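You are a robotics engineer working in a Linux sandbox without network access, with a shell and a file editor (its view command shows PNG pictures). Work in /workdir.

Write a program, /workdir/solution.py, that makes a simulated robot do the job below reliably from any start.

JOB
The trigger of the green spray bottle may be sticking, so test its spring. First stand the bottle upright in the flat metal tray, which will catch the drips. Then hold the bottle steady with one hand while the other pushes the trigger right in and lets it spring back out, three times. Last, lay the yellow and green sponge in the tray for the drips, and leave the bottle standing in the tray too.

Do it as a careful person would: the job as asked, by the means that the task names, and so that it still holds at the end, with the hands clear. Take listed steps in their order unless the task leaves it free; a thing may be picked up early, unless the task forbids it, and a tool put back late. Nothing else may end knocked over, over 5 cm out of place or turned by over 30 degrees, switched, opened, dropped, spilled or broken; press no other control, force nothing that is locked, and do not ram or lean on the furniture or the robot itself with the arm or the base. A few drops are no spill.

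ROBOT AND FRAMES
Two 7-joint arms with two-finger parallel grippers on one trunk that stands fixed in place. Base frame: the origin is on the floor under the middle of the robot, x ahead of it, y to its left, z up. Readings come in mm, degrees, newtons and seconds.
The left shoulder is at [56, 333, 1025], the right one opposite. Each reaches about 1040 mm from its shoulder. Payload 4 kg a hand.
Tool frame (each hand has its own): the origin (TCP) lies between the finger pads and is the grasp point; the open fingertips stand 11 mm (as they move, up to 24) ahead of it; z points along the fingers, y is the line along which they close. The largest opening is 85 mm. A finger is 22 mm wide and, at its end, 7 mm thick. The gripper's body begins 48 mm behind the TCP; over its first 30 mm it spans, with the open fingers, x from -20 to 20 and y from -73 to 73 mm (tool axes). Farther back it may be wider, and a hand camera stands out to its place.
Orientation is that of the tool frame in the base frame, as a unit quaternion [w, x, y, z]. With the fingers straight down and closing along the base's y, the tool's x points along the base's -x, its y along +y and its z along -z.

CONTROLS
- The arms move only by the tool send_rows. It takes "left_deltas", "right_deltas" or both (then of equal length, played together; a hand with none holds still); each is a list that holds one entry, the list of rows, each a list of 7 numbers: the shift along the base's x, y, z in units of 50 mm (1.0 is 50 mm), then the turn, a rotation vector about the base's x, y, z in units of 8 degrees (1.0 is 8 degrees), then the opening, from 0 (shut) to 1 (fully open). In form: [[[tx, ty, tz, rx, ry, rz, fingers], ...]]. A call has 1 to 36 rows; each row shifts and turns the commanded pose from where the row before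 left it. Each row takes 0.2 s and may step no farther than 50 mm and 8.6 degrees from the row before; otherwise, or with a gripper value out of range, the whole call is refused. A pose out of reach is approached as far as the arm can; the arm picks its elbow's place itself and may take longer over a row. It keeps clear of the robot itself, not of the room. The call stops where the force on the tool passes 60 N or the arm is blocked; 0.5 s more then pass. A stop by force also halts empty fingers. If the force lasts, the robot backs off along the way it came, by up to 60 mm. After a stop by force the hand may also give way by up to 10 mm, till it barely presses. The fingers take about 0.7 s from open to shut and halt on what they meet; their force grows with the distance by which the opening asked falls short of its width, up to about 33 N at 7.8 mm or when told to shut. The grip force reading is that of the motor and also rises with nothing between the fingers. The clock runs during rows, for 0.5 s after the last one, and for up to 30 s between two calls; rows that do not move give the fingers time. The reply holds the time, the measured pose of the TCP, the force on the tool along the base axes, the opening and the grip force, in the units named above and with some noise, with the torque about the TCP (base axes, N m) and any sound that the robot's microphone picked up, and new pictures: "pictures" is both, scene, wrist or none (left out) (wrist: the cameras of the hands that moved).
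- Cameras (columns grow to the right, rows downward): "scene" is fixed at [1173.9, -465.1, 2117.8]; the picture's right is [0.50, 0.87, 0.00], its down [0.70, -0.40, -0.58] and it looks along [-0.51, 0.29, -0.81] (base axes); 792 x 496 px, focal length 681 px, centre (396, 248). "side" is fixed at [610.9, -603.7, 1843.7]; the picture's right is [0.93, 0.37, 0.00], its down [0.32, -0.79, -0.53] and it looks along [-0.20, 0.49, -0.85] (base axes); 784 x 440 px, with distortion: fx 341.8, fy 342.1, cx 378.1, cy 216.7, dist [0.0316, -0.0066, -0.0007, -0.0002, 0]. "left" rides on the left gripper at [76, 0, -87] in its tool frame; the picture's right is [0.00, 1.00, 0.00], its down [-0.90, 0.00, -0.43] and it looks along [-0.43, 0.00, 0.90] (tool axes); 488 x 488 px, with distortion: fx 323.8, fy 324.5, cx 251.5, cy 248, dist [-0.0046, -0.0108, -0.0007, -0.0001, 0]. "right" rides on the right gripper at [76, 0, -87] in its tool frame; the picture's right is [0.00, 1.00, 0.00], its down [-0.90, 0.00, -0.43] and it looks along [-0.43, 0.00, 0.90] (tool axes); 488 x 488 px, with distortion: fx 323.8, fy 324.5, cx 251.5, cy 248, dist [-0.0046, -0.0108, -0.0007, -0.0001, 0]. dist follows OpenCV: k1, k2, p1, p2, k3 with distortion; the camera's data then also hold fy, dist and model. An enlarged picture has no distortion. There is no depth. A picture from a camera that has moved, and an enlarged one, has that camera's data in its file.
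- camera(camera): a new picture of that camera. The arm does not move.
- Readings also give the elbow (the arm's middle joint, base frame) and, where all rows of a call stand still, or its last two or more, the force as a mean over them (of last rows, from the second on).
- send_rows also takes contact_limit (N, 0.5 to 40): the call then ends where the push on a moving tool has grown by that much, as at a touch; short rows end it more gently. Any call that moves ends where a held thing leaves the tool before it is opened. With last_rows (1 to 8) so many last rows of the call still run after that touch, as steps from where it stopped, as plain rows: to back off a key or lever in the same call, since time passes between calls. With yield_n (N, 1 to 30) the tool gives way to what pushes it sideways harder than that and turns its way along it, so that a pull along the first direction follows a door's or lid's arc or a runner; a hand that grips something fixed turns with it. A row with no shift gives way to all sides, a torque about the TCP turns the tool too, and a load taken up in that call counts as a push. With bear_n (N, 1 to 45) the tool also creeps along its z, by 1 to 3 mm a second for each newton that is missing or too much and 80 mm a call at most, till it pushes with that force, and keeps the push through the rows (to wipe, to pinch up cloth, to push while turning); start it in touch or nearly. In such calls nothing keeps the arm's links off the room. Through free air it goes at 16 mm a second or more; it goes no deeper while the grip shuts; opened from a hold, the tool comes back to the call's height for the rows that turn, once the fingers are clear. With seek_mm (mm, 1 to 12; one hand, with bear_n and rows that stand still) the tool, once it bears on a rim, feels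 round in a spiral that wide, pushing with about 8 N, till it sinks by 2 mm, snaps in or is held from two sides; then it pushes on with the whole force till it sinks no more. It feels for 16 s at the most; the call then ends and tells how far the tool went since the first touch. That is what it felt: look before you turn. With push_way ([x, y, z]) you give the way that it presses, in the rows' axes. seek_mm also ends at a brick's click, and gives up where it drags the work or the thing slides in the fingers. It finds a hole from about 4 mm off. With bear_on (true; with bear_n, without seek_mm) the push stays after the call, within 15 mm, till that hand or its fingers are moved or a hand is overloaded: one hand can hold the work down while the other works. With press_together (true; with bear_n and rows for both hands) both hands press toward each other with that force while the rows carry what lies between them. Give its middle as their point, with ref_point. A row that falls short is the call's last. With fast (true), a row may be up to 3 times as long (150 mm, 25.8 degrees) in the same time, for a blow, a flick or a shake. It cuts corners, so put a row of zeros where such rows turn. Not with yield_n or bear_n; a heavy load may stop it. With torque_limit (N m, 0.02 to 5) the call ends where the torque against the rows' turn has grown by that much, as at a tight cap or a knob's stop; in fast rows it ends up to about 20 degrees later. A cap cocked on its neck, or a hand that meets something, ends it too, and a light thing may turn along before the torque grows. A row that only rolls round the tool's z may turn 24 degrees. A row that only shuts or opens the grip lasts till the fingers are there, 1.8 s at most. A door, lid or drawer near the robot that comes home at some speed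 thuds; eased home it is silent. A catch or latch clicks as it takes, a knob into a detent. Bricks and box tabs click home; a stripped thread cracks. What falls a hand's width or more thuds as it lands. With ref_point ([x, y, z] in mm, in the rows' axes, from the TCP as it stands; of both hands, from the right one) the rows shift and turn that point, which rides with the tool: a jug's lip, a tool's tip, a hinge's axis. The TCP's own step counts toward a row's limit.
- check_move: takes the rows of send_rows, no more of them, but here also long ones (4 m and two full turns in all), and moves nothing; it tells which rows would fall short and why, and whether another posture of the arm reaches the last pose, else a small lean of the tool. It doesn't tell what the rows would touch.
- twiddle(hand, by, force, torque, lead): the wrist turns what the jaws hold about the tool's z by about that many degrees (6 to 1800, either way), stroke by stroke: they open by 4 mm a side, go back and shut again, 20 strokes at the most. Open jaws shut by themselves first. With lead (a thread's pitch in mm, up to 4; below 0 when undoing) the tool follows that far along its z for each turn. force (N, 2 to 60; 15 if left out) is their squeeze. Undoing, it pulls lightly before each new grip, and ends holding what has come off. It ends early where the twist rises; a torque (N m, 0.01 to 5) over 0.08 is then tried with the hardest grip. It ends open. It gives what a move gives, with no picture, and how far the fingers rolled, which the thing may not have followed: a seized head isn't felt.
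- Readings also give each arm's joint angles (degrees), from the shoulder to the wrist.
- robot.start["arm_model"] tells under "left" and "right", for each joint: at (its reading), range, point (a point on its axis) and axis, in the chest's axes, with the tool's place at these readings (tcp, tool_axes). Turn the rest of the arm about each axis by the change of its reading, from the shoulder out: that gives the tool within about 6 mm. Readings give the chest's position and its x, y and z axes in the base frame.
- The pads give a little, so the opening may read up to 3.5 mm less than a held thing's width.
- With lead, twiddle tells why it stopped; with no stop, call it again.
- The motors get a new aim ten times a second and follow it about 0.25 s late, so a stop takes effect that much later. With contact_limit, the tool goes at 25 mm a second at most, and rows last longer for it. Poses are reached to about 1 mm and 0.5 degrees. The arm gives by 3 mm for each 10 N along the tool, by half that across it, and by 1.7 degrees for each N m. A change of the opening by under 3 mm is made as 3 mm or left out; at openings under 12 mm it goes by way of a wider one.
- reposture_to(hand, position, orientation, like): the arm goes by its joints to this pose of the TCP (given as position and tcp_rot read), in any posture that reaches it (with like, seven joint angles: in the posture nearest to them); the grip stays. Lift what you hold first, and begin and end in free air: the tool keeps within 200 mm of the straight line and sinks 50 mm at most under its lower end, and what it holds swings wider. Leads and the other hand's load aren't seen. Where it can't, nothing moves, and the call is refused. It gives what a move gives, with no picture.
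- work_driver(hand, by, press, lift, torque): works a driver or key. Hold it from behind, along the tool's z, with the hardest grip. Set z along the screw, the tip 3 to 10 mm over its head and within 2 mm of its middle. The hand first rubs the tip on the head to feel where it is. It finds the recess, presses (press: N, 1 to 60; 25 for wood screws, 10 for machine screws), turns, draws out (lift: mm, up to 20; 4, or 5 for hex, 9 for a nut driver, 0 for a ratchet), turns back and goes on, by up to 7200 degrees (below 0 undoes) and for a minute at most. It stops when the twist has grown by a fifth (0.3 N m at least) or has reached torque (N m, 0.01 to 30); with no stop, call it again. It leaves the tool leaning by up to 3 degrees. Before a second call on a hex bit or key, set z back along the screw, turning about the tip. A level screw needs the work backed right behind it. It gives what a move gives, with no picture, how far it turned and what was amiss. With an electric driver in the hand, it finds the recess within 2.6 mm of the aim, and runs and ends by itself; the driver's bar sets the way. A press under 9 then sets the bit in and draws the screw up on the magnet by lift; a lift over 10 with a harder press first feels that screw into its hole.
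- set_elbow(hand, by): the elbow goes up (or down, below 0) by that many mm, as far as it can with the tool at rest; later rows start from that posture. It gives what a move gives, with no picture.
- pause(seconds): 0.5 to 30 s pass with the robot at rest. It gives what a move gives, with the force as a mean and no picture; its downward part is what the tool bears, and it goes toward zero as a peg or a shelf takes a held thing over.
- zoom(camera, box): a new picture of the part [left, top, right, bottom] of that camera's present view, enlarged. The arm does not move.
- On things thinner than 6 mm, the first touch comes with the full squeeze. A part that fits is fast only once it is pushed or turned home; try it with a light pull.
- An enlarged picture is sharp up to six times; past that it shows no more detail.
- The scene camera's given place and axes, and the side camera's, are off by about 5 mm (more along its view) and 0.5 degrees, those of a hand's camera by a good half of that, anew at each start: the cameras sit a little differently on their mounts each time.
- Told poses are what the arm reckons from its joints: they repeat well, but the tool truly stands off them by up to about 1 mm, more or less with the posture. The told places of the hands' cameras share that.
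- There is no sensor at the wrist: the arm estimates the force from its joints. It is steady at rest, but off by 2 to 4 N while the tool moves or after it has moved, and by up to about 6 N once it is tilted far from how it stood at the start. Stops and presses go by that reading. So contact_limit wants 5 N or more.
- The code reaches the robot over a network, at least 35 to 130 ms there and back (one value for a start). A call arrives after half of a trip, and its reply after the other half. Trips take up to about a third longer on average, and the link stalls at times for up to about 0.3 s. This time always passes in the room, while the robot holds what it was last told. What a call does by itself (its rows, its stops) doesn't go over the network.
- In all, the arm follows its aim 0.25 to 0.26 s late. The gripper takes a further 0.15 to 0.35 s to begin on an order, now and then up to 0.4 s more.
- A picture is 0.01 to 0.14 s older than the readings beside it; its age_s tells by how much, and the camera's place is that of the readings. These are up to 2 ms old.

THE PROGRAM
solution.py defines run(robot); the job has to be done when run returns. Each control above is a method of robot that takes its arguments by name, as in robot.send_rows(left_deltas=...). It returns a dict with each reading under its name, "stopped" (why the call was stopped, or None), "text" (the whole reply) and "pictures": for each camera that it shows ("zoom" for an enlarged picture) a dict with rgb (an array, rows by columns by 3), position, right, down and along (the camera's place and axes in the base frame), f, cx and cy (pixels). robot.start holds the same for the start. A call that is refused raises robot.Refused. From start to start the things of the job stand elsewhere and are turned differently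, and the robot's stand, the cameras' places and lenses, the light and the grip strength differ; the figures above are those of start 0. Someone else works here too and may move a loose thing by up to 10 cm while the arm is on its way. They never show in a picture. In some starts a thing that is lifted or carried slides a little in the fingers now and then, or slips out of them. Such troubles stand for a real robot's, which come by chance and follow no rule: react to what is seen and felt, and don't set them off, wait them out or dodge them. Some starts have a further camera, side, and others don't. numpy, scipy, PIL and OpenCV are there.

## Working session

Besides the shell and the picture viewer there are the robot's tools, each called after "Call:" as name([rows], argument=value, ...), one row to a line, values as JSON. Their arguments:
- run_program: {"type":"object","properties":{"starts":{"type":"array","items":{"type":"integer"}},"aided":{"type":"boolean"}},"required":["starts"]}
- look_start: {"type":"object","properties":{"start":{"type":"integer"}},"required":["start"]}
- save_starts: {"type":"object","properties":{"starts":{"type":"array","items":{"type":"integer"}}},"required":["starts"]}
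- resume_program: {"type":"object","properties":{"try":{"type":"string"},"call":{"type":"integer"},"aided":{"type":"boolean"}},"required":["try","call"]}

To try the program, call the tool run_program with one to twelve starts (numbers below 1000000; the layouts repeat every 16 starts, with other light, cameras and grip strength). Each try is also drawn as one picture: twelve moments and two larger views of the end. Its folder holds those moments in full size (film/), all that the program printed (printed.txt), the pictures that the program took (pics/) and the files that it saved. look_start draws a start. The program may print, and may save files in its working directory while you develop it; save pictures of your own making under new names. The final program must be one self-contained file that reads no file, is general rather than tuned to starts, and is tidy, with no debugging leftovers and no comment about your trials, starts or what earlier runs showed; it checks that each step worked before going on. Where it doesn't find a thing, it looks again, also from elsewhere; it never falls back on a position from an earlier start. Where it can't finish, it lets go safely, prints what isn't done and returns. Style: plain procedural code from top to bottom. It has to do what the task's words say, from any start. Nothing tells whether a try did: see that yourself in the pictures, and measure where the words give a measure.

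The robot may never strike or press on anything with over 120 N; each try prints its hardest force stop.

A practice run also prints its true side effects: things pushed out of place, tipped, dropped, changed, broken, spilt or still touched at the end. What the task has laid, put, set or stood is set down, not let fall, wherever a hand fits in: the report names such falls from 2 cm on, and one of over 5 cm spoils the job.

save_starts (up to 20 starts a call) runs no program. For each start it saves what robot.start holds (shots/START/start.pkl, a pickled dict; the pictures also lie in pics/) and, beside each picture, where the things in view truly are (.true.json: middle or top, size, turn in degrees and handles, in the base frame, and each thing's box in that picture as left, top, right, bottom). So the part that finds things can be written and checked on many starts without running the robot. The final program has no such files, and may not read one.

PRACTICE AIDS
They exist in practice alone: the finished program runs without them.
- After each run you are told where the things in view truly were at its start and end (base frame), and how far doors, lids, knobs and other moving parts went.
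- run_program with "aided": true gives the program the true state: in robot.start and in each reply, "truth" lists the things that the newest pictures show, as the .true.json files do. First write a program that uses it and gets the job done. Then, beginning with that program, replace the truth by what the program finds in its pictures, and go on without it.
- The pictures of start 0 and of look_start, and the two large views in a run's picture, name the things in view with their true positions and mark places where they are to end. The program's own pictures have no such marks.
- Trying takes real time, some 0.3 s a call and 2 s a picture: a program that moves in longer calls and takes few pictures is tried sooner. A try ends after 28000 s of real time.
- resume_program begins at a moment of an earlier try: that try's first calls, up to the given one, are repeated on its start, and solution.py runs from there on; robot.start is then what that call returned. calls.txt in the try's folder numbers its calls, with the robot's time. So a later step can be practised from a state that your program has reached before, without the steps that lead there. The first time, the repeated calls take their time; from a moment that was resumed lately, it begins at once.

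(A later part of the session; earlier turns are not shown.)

Call:
run_program(starts=[0], aided=true)

```text
start 0: the program ran to its end; ended at 166 s after 180 calls; force stops 0; side effects: none; picture: runs/008_start0/film.png
truly, at the start (base frame, mm): small spray bottle middle [579.0, 465.0, 972.0], turned -4.0 degrees; drying tray middle [544.0, 80.0, 869.0], turned -90.0 degrees; small spray bottle trigger middle [548.0, 467.0, 1040.0], turned to -0.0 degrees (shut 0.0, open 20.0); sponge middle [556.0, -467.0, 876.0]; wooden spoon middle [709.0, 30.0, 868.0], turned 88.0 degrees
truly, at the end (base frame, mm): small spray bottle middle [536.0, 156.0, 976.0], turned 89.0 degrees; drying tray middle [544.0, 80.0, 869.0], turned -90.0 degrees; small spray bottle trigger middle [536.0, 125.0, 1044.0], turned to -0.0 degrees (shut 0.0, open 20.0); sponge middle [537.0, 14.0, 880.0]
truly, parts that move: small spray bottle trigger turns from 0 (shut) to 20 (open) degrees: -0 at the start, -0 to 20 on the way, -0 at the end; kitchen scale tare button slides from 0 (shut) to 2 (open) mm: -0 at the start, -0 to -0 on the way, -0 at the end; bench burner knob turns from 0 (shut) to 160 (open) degrees: 0 at the start, 0 to 0 on the way, 0 at the end; bench burner spark button slides from 0 (shut) to 6 (open) mm: -0 at the start, -0 to -0 on the way, -0 at the end; dial turns from 0 (shut) to 355 (open) degrees: 0 at the start, 0 to 0 on the way, 0 at the end
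  0. ,    0. ,    0. ]), 0.9258042674861084)
#163 t144.6 move<take_sponge<lay_sponge r [538, -477, 935] w80.0 g0.1 F[-0.6, -0.4, 0.7] q[-8, 26, 29, 101, -39, 52, 86] B(536,164,864 -91 t0) g-0.0 T(544,80 -90) S(556,-467,876) 
#164 t147.1 move<take_sponge<lay_sponge r [553, -468, 888] w80.0 g0.1 F[-0.2, 0.8, 0.7] q[-8, 31, 25, 103, -44, 46, 89] B(536,164,864 -91 t0) g-0.0 T(544,80 -90) S(556,-467,876) 
#165 t148.4 set_jaws<take_sponge<lay_sponge r [553, -469, 890] w46.1 g7.4 F[-0.5, 1.0, 3.3] q[-8, 31, 25, 103, -44, 46, 89] B(536,164,864 -91 t0) g-0.0 T(544,80 -90) S(557,-466,876) 
#166 t149.8 move<shift<lay_sponge r [553, -468, 927] w45.4 g6.6 F[0.8, -0.3, 0.1] q[-7, 28, 27, 100, -40, 51, 84] B(536,164,864 -91 t0) g-0.0 T(544,80 -90) S(557,-465,909) 
#167 camera right lay_sponge<run B(536,164,864 -91 t0) g-0.0 T(544,80 -90) S(557,-465,909)
#168 camera left see_tray<lay_sponge B(536,164,864 -91 t0) g-0.0 T(544,80 -90) S(557,-465,909)
    find_tray (array([547.5,  77.5]), np.float64(90.0), 0.33301842212677)
#170 t155.7 move<lay_sponge<run r [534, 14, 926] w45.4 g6.7 F[-0.3, -0.5, 0.3] q[72, 40, 50, 88, -25, 48, -20] B(536,164,864 -91 t0) g-0.0 T(544,80 -90) S(538,14,908) 
#171 camera right lay_sponge<run B(536,164,864 -91 t0) g-0.0 T(544,80 -90) S(538,14,908)
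#172 t157.7 move<lay_sponge<run r [534, 15, 895] w46.1 g7.6 F[-1.0, -0.3, 4.5] q[71, 42, 47, 91, -27, 43, -19] B(536,164,864 -91 t0) g-0.0 T(544,80 -90) S(538,14,880) 
#173 t159.9 set_jaws<lay_sponge<run r [533, 14, 895] w80.0 g0.1 F[-0.2, -0.1, -0.1] q[71, 42, 47, 91, -27, 43, -19] B(536,164,864 -91 t0) g-0.0 T(544,80 -90) S(537,14,880) 
#174 t161.7 move<lay_sponge<run r [499, 14, 987] w80.0 g0.1 F[-1.4, 1.0, -0.6] q[78, 33, 53, 88, -19, 54, -25] B(536,164,864 -91 t0) g-0.0 T(544,80 -90) S(537,14,880) 
#175 t162.6 set_jaws<lay_sponge<run r [499, 14, 986] w80.0 g0.2 F[-1.3, 0.9, -0.5] q[78, 33, 53, 88, -19, 54, -25] B(536,164,864 -91 t0) g-0.0 T(544,80 -90) S(537,14,880) 
#177 t164.1 move<rise<look_over r [498, 14, 1129] w80.0 g0.1 F[0.0, 0.3, -0.2] q[77, 28, 56, 67, -15, 77, -27] B(536,164,864 -91 t0) g-0.0 T(544,80 -90) S(537,14,880) 
#179 t166.1 move<travel<look_over r [396, -85, 1259] w80.0 g0.1 F[-0.1, 0.1, -0.5] q[101, -16, 44, 85, 22, 74, -19] B(536,164,864 -91 t0) g-0.0 T(544,80 -90) S(537,14,880) 
#180 camera right look_over<search B(536,164,864 -91 t0) g-0.0 T(544,80 -90) S(537,14,880)
    find_sponge (array([537.9,  13.3, 876. ,   0.7,   0. ,   0. ,   0. ]), 0.893918716415615)
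sponge True
END
```

```bash
cd /workdir; cat runs/006_start0/printed.txt | cut -c1-220
```

```text
cat: runs/006_start0/printed.txt: No such file or directory
```

```bash
cd /workdir; cat runs/008_start0/printed.txt | sed -e 's/ T(544,80 -90)//; s/ S(556,-467,876)//; s/array//g; s/0\. ,    0\. ,    0\. //' | cut -c1-170 | awk 'NR<=78'
```

```text
start B(587,464,860 176 t0) g-0.0
    find_bottle (([589. , 458.9, 860. , 177.1,   0. ,   0. ,   0. ]), 0.829975997197472)
    find_bottle (([584.7, 447.8, 860. , 176.1,   0. ,   0. ,   0. ]), 0.787164032224956)
    find_sponge (([ 562.2, -472.3,  876. ,   31.1,    ]), 0.8813788072364177)
    find_sponge (([ 555.1, -470.6,  876. ,   31.6,    ]), 0.8070336136574306)
#2 t1.8 move<rise<run l [374, 269, 1190] w85.1 g0.2 F[0.0, 1.4, 0.9] q[-53, 25, -101, 77, 25, 106, 138] B(587,464,860 176 t0) g-0.0 
#4 t3.0 move<rise<run r [373, -46, 1190] w85.1 g0.1 F[0.4, 0.2, -0.2] q[39, 16, -4, 61, 1, 103, 137] B(587,464,860 176 t0) g-0.0 
   check: left hand would fall short: row 2, 3, 4, 5, 6 (row 2: joint 6, 7 at its end (1 is at the shoulder); short by 21.0 mm and 20.0 degr
#7 t9.4 move<travel<look_over l [422, 420, 1260] w85.1 g0.1 F[-0.5, -0.5, 0.7] q[-108, -29, -41, 87, -45, 91, 43] B(587,464,860 176 t0) g-0.0 
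#8 camera left look_over<run B(587,464,860 176 t0) g-0.0
    find_tray (([542.5,  70. ]), np.float64(90.0), 0.40039926767349243)
#10 t15.4 move<travel<look_over r [366, -76, 1259] w85.1 g0.1 F[-0.1, 0.6, 0.5] q[29, -15, -6, 93, -5, 62, 4] B(587,464,860 176 t0) g-0.0 
#11 camera right look_over<locate_tray B(587,464,860 176 t0) g-0.0
    find_tray (([542.5,  77.5]), np.float64(90.0), 0.3717913031578064)
#13 t16.5 move<travel<look_over l [422, 419, 1260] w85.1 g0.0 F[0.6, 0.6, 0.1] q[-108, -29, -41, 87, -44, 91, 43] B(587,464,860 176 t0) g-0.0 
#14 camera left look_over<search B(587,464,860 176 t0) g-0.0
    find_bottle (([589.5, 465.3, 860. , 176. ,   0. ,   0. ,   0. ]), 0.8658145803570465)
#15 camera right see_tray<stand_bottle B(587,464,860 176 t0) g-0.0
    find_tray (([542.5,  77.5]), np.float64(90.0), 0.3779910206794739)
#21 t19.2 move<take_head<stand_bottle l [587, 466, 1128] w85.1 g0.0 F[-0.2, -0.3, 1.4] q[-174, -46, -104, 42, -50, 114, 44] B(587,464,860 176 t0) g-0.0 
#22 camera left take_head<stand_bottle B(587,464,860 176 t0) g-0.0
    fit (([590.5, 465.1, 860. , 175.7,   0. ,   0. ,   0. ]), 0.8665885512215055)
#23 t20.1 move<take_head<stand_bottle l [589, 466, 1119] w85.1 g0.0 F[-1.3, 0.8, 0.4] q[-173, -46, -103, 44, -50, 113, 44] B(587,464,860 176 t0) g-0.0 
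#24 t22.7 move<take_head<stand_bottle l [590, 465, 1069] w85.1 g0.0 F[-0.9, 1.9, 1.8] q[-169, -48, -103, 55, -48, 104, 48] B(587,464,860 176 t0) g-0.0 
#25 camera left take_head<stand_bottle B(587,464,860 176 t0) g-0.0
    fit (([590.8, 465. , 860. , 175.7,   0. ,   0. ,   0. ]), 0.9039744769252843)
#26 t24.5 set_jaws<take_head<stand_bottle l [589, 465, 1069] w24.0 g32.8 F[0.7, -1.2, 1.5] q[-169, -48, -103, 54, -48, 105, 48] B(587,464,860 176 t0) g-0.0 
#27 t25.9 move<shift<carry_bottle l [589, 465, 1106] w24.0 g32.4 F[0.1, -0.6, -5.3] q[-172, -46, -104, 47, -48, 110, 46] B(587,463,863 176 t1) g-0.0 
#28 camera right see_tray<carry_bottle B(587,463,863 176 t1) g-0.0
    find_tray (([542.5,  77.5]), np.float64(90.0), 0.3744829297065735)
#30 t27.5 move<carry_bottle<stand_bottle l [573, 379, 1107] w0.0 g19.5 F[0.6, -0.7, 0.3] q[-157, -46, -95, 56, -49, 110, 16] B(579,409,860 -167 t1) g-0.0 stopped in row 5
#31 t29.2 set_jaws<let_go<stand_bottle l [573, 379, 1108] w85.1 g0.2 F[1.4, -1.1, 0.2] q[-157, -46, -95, 56, -49, 110, 16] B(579,408,860 -168 t1) g-0.0 
#32 t30.4 move<let_go<stand_bottle l [573, 379, 1166] w85.1 g0.1 F[0.2, 0.0, 0.5] q[-163, -42, -100, 42, -49, 118, 9] B(579,407,860 -168 t0) g-0.0 
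#34 t32.5 move<travel<look_over l [404, 365, 1260] w85.1 g0.1 F[1.7, 0.7, -1.0] q[-86, -27, -33, 90, -39, 88, 40] B(579,407,860 -168 t0) g-0.0 
#35 camera left look_over<search B(579,407,860 -168 t0) g-0.0
    find_bottle (([582.1, 407.6, 860. , 191.6,   0. ,   0. ,   0. ]), 0.841659525710411)
#36 camera right see_tray<stand_bottle B(579,407,860 -168 t0) g-0.0
    find_tray (([542.5,  77.5]), np.float64(90.0), 0.38521111011505127)
#42 t36.4 move<take_head<stand_bottle l [583, 407, 1128] w85.1 g0.0 F[1.0, -1.3, 0.5] q[-29, 40, -58, 47, 34, 106, -22] B(579,407,860 -168 t0) g-0.0 
#43 camera left take_head<stand_bottle B(579,407,860 -168 t0) g-0.0
    fit (([582.5, 408.6, 860. , 192.8,   0. ,   0. ,   0. ]), 0.8868102532344678)
#44 t37.3 move<take_head<stand_bottle l [583, 409, 1120] w85.1 g0.2 F[0.2, 0.7, 1.4] q[-30, 40, -57, 49, 34, 104, -24] B(579,407,860 -168 t0) g-0.0 
#45 t39.9 move<take_head<stand_bottle l [583, 409, 1070] w85.1 g0.0 F[0.3, 1.6, 1.7] q[-33, 40, -57, 59, 33, 95, -26] B(579,407,860 -168 t0) g-0.0 
#46 camera left take_head<stand_bottle B(579,407,860 -168 t0) g-0.0
    fit (([582.7, 408.4, 860. , 192.3,   0. ,   0. ,   0. ]), 0.9210374180448014)
#47 t41.7 set_jaws<take_head<stand_bottle l [583, 408, 1070] w24.0 g33.0 F[0.5, 1.2, 1.6] q[-33, 40, -57, 59, 33, 95, -26] B(579,407,860 -168 t0) g-0.0 
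#48 t43.2 move<shift<carry_bottle l [583, 408, 1108] w0.0 g24.2 F[0.1, -0.7, 0.0] q[-31, 40, -57, 52, 33, 102, -24] B(582,416,860 -168 t1) g-0.0 stopped in row 4 (left ha
#49 t44.7 set_jaws<let_go<stand_bottle l [583, 408, 1108] w85.1 g0.0 F[0.0, 0.1, 0.3] q[-31, 40, -57, 52, 33, 102, -24] B(582,414,860 -168 t0) g-0.0 
#50 t45.9 move<let_go<stand_bottle l [583, 408, 1166] w85.1 g0.0 F[-0.1, 0.3, -0.1] q[-25, 40, -55, 37, 34, 113, -20] B(582,414,860 -168 t0) g-0.0 
#52 t48.4 move<travel<look_over l [414, 385, 1260] w85.1 g0.0 F[0.3, -0.4, -0.7] q[-70, -21, -32, 88, -27, 79, 28] B(582,414,860 -168 t0) g-0.0 
#53 camera left look_over<search B(582,414,860 -168 t0) g-0.0
    find_bottle (([585.4, 415. , 860. , 191.5,   0. ,   0. ,   0. ]), 0.8307212102119148)
#54 camera right see_tray<stand_bottle B(582,414,860 -168 t0) g-0.0
    find_tray (([542.5,  77.5]), np.float64(90.0), 0.37889233231544495)
#60 t52.1 move<take_head<stand_bottle l [585, 415, 1129] w85.1 g0.1 F[0.5, -0.6, 0.2] q[-28, 39, -51, 46, 30, 105, -19] B(582,414,860 -168 t0) g-0.0 
#61 camera left take_head<stand_bottle B(582,414,860 -168 t0) g-0.0
    fit (([584.8, 416.4, 860. , 192.2,   0. ,   0. ,   0. ]), 0.8776690191038455)
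#62 t53.7 move<take_head<stand_bottle l [585, 416, 1120] w85.1 g0.1 F[0.0, 0.3, 0.5] q[-29, 39, -51, 48, 30, 103, -20] B(582,414,860 -168 t0) g-0.0 
#63 t56.2 move<take_head<stand_bottle l [585, 416, 1069] w85.1 g0.1 F[1.2, 0.4, 0.7] q[-32, 39, -50, 59, 29, 94, -22] B(582,414,860 -168 t0) g-0.0 
#64 camera left take_head<stand_bottle B(582,414,860 -168 t0) g-0.0
    fit (([585.7, 416.2, 860. , 192.7,   0. ,   0. ,   0. ]), 0.9106813330456782)
#65 t58.6 set_jaws<take_head<stand_bottle l [585, 416, 1070] w24.0 g32.7 F[0.5, -0.7, 1.2] q[-32, 39, -50, 59, 29, 94, -22] B(582,415,860 -168 t0) g-0.0 
#66 t59.9 move<shift<carry_bottle l [585, 416, 1108] w24.0 g32.9 F[-0.3, 1.2, -5.5] q[-29, 38, -49, 51, 28, 100, -20] B(582,415,898 -168 t0) g-0.0 
#67 camera right see_tray<carry_bottle B(582,415,898 -168 t0) g-0.0
    find_tray (([542.5,  77.5]), np.float64(90.0), 0.3814034163951874)
#69 t63.3 move<carry_bottle<stand_bottle l [533, 168, 1108] w24.0 g32.3 F[0.3, 0.2, -5.4] q[2, 30, -34, 60, 16, 94, -120] B(533,164,898 -90 t0) g-0.0 
#70 camera right see_tray<carry_bottle B(533,164,898 -90 t0) g-0.0
    find_tray (([542.5,  77.5]), np.float64(90.0), 0.3323397934436798)
#71 t66.2 move<shift<stand_bottle l [533, 168, 1074] w24.0 g32.7 F[0.7, -0.4, -4.4] q[0, 30, -35, 66, 17, 89, -122] B(533,166,864 -90 t0) g-0.0 stopped in row 11 (left ha
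#72 t67.8 set_jaws<let_go<stand_bottle l [534, 168, 1074] w85.1 g0.1 F[0.7, 0.5, 1.2] q[0, 30, -35, 66, 17, 89, -121] B(534,166,864 -90 t0) g-0.0 
#73 t68.9 move<let_go<stand_bottle l [534, 167, 1132] w85.1 g0.1 F[-0.2, -0.3, -0.4] q[2, 30, -34, 55, 16, 99, -120] B(534,166,864 -90 t0) g-0.0 
#74 camera left stand_bottle<run B(534,166,864 -90 t0) g-0.0
    fit (([532.6, 168.2, 864. , -90. ,   0. ,   0. ,   0. ]), 0.88038589182017)
#75 camera right see_tray<stand_bottle B(534,166,864 -90 t0) g-0.0
    find_tray (([542.5,  77.5]), np.float64(90.0), 0.34090086817741394)
stood [532.6 168.2 864.  -90.    0.    0.    0. ]
   check: left hand would fall short: row 3, 4, 5 (row 3: joint 6, 7 at its end (1 is at the shoulder); short by 2.0 mm and 4.0 degrees; ano
#79 t74.5 move<take_head<test_trigger l [533, 168, 1132] w85.1 g0.2 F[0.9, 0.5, -0.2] q[-9, 41, -73, 54, 41, 107, 45] B(534,166,864 -90 t0) g-0.0 
```

View /workdir/runs/008_start0/film.png

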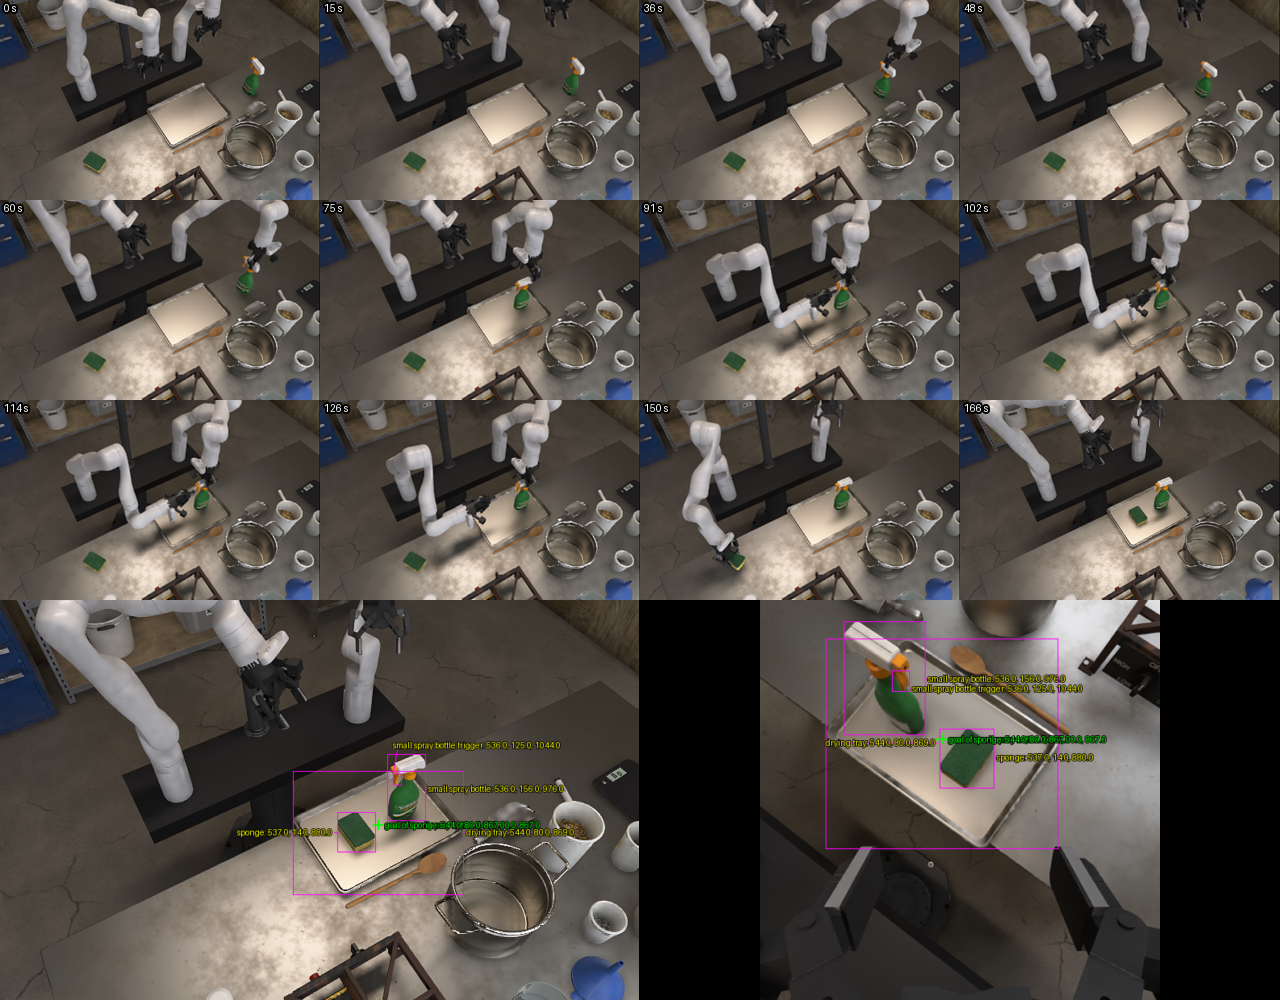

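```bash
cd /workdir && cat dev/vision.py
```

```text
import math

import cv2
import numpy as np
from scipy.optimize import minimize
from scipy.spatial.transform import Rotation

BENCH = 860.0
GREEN, ORANGE, YELLOW, WHITE = 1, 2, 3, 4
TRAY_HALF = np.array([195.0, 135.0])
TRAY_RIM = 18.0
PIVOT = np.array([35.5, 0.0, 203.0])


def turn(axis, degrees):
    c, s = math.cos(math.radians(degrees)), math.sin(math.radians(degrees))
    if axis == "x":
        return np.array([[1, 0, 0], [0, c, -s], [0, s, c]])
    if axis == "y":
        return np.array([[c, 0, s], [0, 1, 0], [-s, 0, c]])
    return np.array([[c, -s, 0], [s, c, 0], [0, 0, 1]])


def rings(*sections):
    angles = np.linspace(0, 2 * np.pi, 20, endpoint=False)
    return np.array([[a * np.cos(t), b * np.sin(t), h] for h, a, b in sections for t in angles])


def slab(half_width, *outline):
    return np.array([[u, v, h] for u, h in outline for v in (-half_width, half_width)], float)


BOTTLE = [
    (GREEN, False, rings((0, 38, 23), (6, 41, 26), (78, 41, 26), (92, 38, 24.5), (108, 30, 21))),
    (GREEN, False, rings((108, 30, 21), (140, 13.5, 13.5))),
    (GREEN, False, rings((140, 13.5, 13.5), (165, 13.5, 13.5))),
    (ORANGE, False, rings((165, 16.5, 16.5), (182, 16.5, 16.5))),
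    (ORANGE, False, rings((182, 11, 11), (196, 11, 11))),
    (ORANGE, True, slab(6, (41, 202), (46.5, 178), (39.5, 179), (33, 200))),
    (ORANGE, True, slab(6, (46.5, 178), (44.5, 158), (40, 158), (39.5, 179))),
    (WHITE, False, slab(12, (43, 225), (43, 205.5), (11, 196), (11, 224))),
    (WHITE, False, slab(12, (11, 196), (-17, 196), (-24, 222), (11, 224))),
    (WHITE, False, slab(12, (-17, 196), (-35, 184), (-39, 189), (-32, 215), (-24, 222))),
    (ORANGE, False, slab(7.5, (43, 209.5), (57.5, 209.5), (57.5, 223), (43, 223))),
]


def pad(low, high):
    outline = [(45, 25), (43.5, 28.5), (40, 30)]
    return np.array([[x * i, y * j, h] for x, y in outline for i in (-1, 1) for j in (-1, 1) for h in (low, high)], float)


SPONGE = [(YELLOW, False, pad(-16, 9)), (GREEN, False, pad(9, 16))]


def ramp(x, low, high):
    return np.clip((x - low) / (high - low), 0, 1)


def make_view(picture):
    lens = np.array([[picture["f"], 0, picture["cx"] - 0.5], [0, picture.get("fy", picture["f"]), picture["cy"] - 0.5], [0, 0, 1]])
    rgb = picture["rgb"]
    if "dist" in picture:
        rgb = cv2.undistort(rgb, lens, np.array(picture["dist"], float))
    rgb = cv2.GaussianBlur(rgb.astype(np.float32), (0, 0), 0.7) + 4
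    cast = np.median((rgb / rgb[..., 1:2])[::4, ::4].reshape(-1, 3), axis=0)
    r, g, b = np.moveaxis(rgb / np.clip(cast, [0.95, 1, 0.85], [1.2, 1, 1]).astype(np.float32), 2, 0)
    return {
        "eye": np.array(picture["position"], float),
        "matrix": lens @ np.array([picture["right"], picture["down"], picture["along"]]),
        "grey": np.log(rgb.mean(axis=2) + 15),
        "rgb": rgb,
        GREEN: ramp(g / r, 1.15, 1.35) * ramp(g / b, 1.0, 1.1) * ramp(g, 14, 22),
        ORANGE: ramp(r / b, 1.75, 2.3) * ramp(r / g, 1.15, 1.3) * ramp(g / b, 1.25, 1.5) * ramp(r, 25, 40),
        YELLOW: ramp(g / b, 1.3, 1.6) * ramp(g / r, 0.75, 0.85) * ramp(r / g, 0.75, 0.85),
    }


def project(view, points):
    q = (points - view["eye"]) @ view["matrix"].T
    return q[..., :2] / np.maximum(q[..., 2:], 1.0)


def onto_level(view, pixel, z):
    ray = np.linalg.solve(view["matrix"], [pixel[0], pixel[1], 1.0])
    return view["eye"] + ray * (z - view["eye"][2]) / min(ray[2], -1e-3)


def axes_of(pose):
    return turn("z", pose[3]) @ turn("y", pose[4]) @ turn("x", pose[5])


def placed(shape, pose):
    axes, swing = axes_of(pose), turn("y", pose[6])
    return [(colour, ((points - PIVOT) @ swing.T + PIVOT if hinged else points) @ axes.T + pose[:3]) for colour, hinged, points in shape]


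def draw(view, shape, pose, corner, size):
    canvas = np.zeros(size, np.uint8)
    parts = sorted(placed(shape, pose), key=lambda part: -np.linalg.norm(part[1].mean(axis=0) - view["eye"]))
    for colour, points in parts:
        pixels = np.clip(project(view, points) - corner, -4000, 4000)
        cv2.fillConvexPoly(canvas, cv2.convexHull((pixels * 16).astype(np.int32)), colour, shift=4)
    return canvas


def fit(view, shape, pose, steps, rounds=200):
    """Vary the entries of the pose that have a step until the shape covers its colours; give pose and overlap."""
    pixels = project(view, np.vstack([points for _, points in placed(shape, pose)]))
    margin = 6 + 0.2 * np.ptp(pixels, axis=0).max()
    low = np.maximum(pixels.min(axis=0) - margin, 0).astype(int)
    high = np.minimum(pixels.max(axis=0) + margin, view["grey"].shape[::-1]).astype(int)
    if (high - low).min() < 8:
        return pose, 0.0
    window = np.s_[low[1]:high[1], low[0]:high[0]]
    size = view["grey"][window].shape
    masks = {c: view[c][window] for c in {part[0] for part in shape} - {WHITE}}
    areas = {c: float(mask.sum()) + 10 for c, mask in masks.items()}
    first = draw(view, shape, pose, low, size)
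    weights = {c: math.sqrt(max(areas[c], (first == c).sum())) for c in masks}
    basis = np.diag(np.array(steps, float))[np.flatnonzero(steps)]

    def misfit(x):
        canvas = draw(view, shape, pose + x @ basis, low, size)
        total = 0.0
        for c, mask in masks.items():
            covered = mask[canvas == c]
            hit = float(covered.sum())
            total += weights[c] * hit / (areas[c] + 0.6 * (covered.size - hit))
        return -total / sum(weights.values())

    x = np.zeros(len(basis))
    for span in (1.0, -0.4):
        simplex = x + np.vstack([np.zeros(len(x)), span * np.eye(len(x))])
        x = minimize(misfit, x, method="Nelder-Mead", options={"initial_simplex": simplex, "maxfev": rounds // 2, "xatol": 0.02, "fatol": 1e-3}).x
    return pose + x @ basis, -misfit(x)


def blobs(view, colours, height):
    """Places on the bench of the largest patches of these colours."""
    mask = cv2.morphologyEx((sum(view[c] for c in colours) > 0.5).astype(np.uint8), cv2.MORPH_CLOSE, np.ones((3, 3), np.uint8))
    count, _, stats, centres = cv2.connectedComponentsWithStats(mask)
    found = []
    for i in sorted(range(1, count), key=lambda i: -stats[i, cv2.CC_STAT_AREA]):
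        point = onto_level(view, centres[i], BENCH + height)
        area = stats[i, cv2.CC_STAT_AREA] * (np.linalg.norm(point - view["eye"]) / np.linalg.norm(view["matrix"][0] - view["matrix"][2] * (view["matrix"][0] @ view["matrix"][2]))) ** 2
        if area > 400 and 250 < point[0] < 1050 and abs(point[1]) < 900:
            found.append(centres[i])
    return found[:4]


def best_fit(view, shape, guesses):
    ranked = sorted((fit(view, shape, pose, [10, 10, 0, 0, 0, 0, 0], 30) for pose in guesses), key=lambda f: -f[1])
    fits = [fit(view, shape, pose, [5, 5, 0, 12, 0, 0, 0]) for pose, _ in ranked[:4]]
    return max(fits, key=lambda f: f[1], default=(None, 0.0))


def find_bottle(view):
    guesses = []
    for pixel in blobs(view, [GREEN], 50):
        x, y, _ = onto_level(view, pixel, BENCH + 70)
        guesses += [np.array([x, y, BENCH, yaw, 0, 0, 0]) for yaw in range(0, 360, 24)]
    return best_fit(view, BOTTLE, guesses)


def find_sponge(view):
    guesses = []
    for pixel in blobs(view, [GREEN], 30):
        x, y, _ = onto_level(view, pixel, BENCH + 32)
        guesses += [np.array([x, y, BENCH + 16, yaw, 0, 0, 0]) for yaw in range(0, 180, 30)]
    return best_fit(view, SPONGE, guesses)


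def find_tray(views, centre=(600.0, 0.0), reach=420.0):
    """Middle, yaw and support of the tray: the rectangle at rim height whose four sides lie on edges."""
    cell = 2.5
    half = np.round((TRAY_HALF - 10) / cell).astype(int)
    n = int(reach / cell + half[0])
    ticks = np.arange(-n, n + 1, dtype=np.float32) * cell
    grid = np.stack([*np.meshgrid(ticks + centre[0], ticks + centre[1]), np.full((len(ticks),) * 2, BENCH + 0.6 * TRAY_RIM)], axis=-1)
    tops = []
    for view in views:
        pixels = project(view, grid).astype(np.float32)
        tops.append(cv2.remap(view["grey"], pixels[..., 0], pixels[..., 1], cv2.INTER_LINEAR, borderValue=np.nan))
    best = (None, 0.0, 0.0)
    for yaw in np.arange(0.0, 180.0, 2.0):
        spin = cv2.getRotationMatrix2D((n, n), yaw, 1.0)
        edges, seen = np.zeros((2, *grid.shape[:2]), np.float32), np.zeros(grid.shape[:2], np.float32)
        for top in tops:
            top = cv2.warpAffine(top, spin, top.shape, borderValue=np.nan)
            dx, dy = np.abs(cv2.Sobel(top, cv2.CV_32F, 1, 0)), np.abs(cv2.Sobel(top, cv2.CV_32F, 0, 1))
            inside = np.isfinite(dx + dy)
            edges += np.where(inside, [ramp(dx - 2 * dy, 0.1, 0.6), ramp(dy - 2 * dx, 0.1, 0.6)], 0)
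            seen += inside
        edges = (edges + 0.05) / (seen + 0.3)
        ends = cv2.blur(edges[0], (9, 2 * half[1] - 12))
        sides = cv2.blur(edges[1], (2 * half[0] - 12, 9))
        clutter = cv2.blur(edges[0] + edges[1], tuple(2 * half - 20))
        four = [np.roll(ends, half[0], 1), np.roll(ends, -half[0], 1), np.roll(sides, half[1], 0), np.roll(sides, -half[1], 0)]
        score = (np.abs(np.prod(four, axis=0)) ** 0.25 - clutter)[half[0]:-half[0], half[0]:-half[0]]
        _, value, _, at = cv2.minMaxLoc(score)
        if value > best[2]:
            best = (np.array(centre) + turn("z", yaw)[:2, :2] @ (np.array(at) + half[0] - n) * cell, yaw, value)
    return best
```

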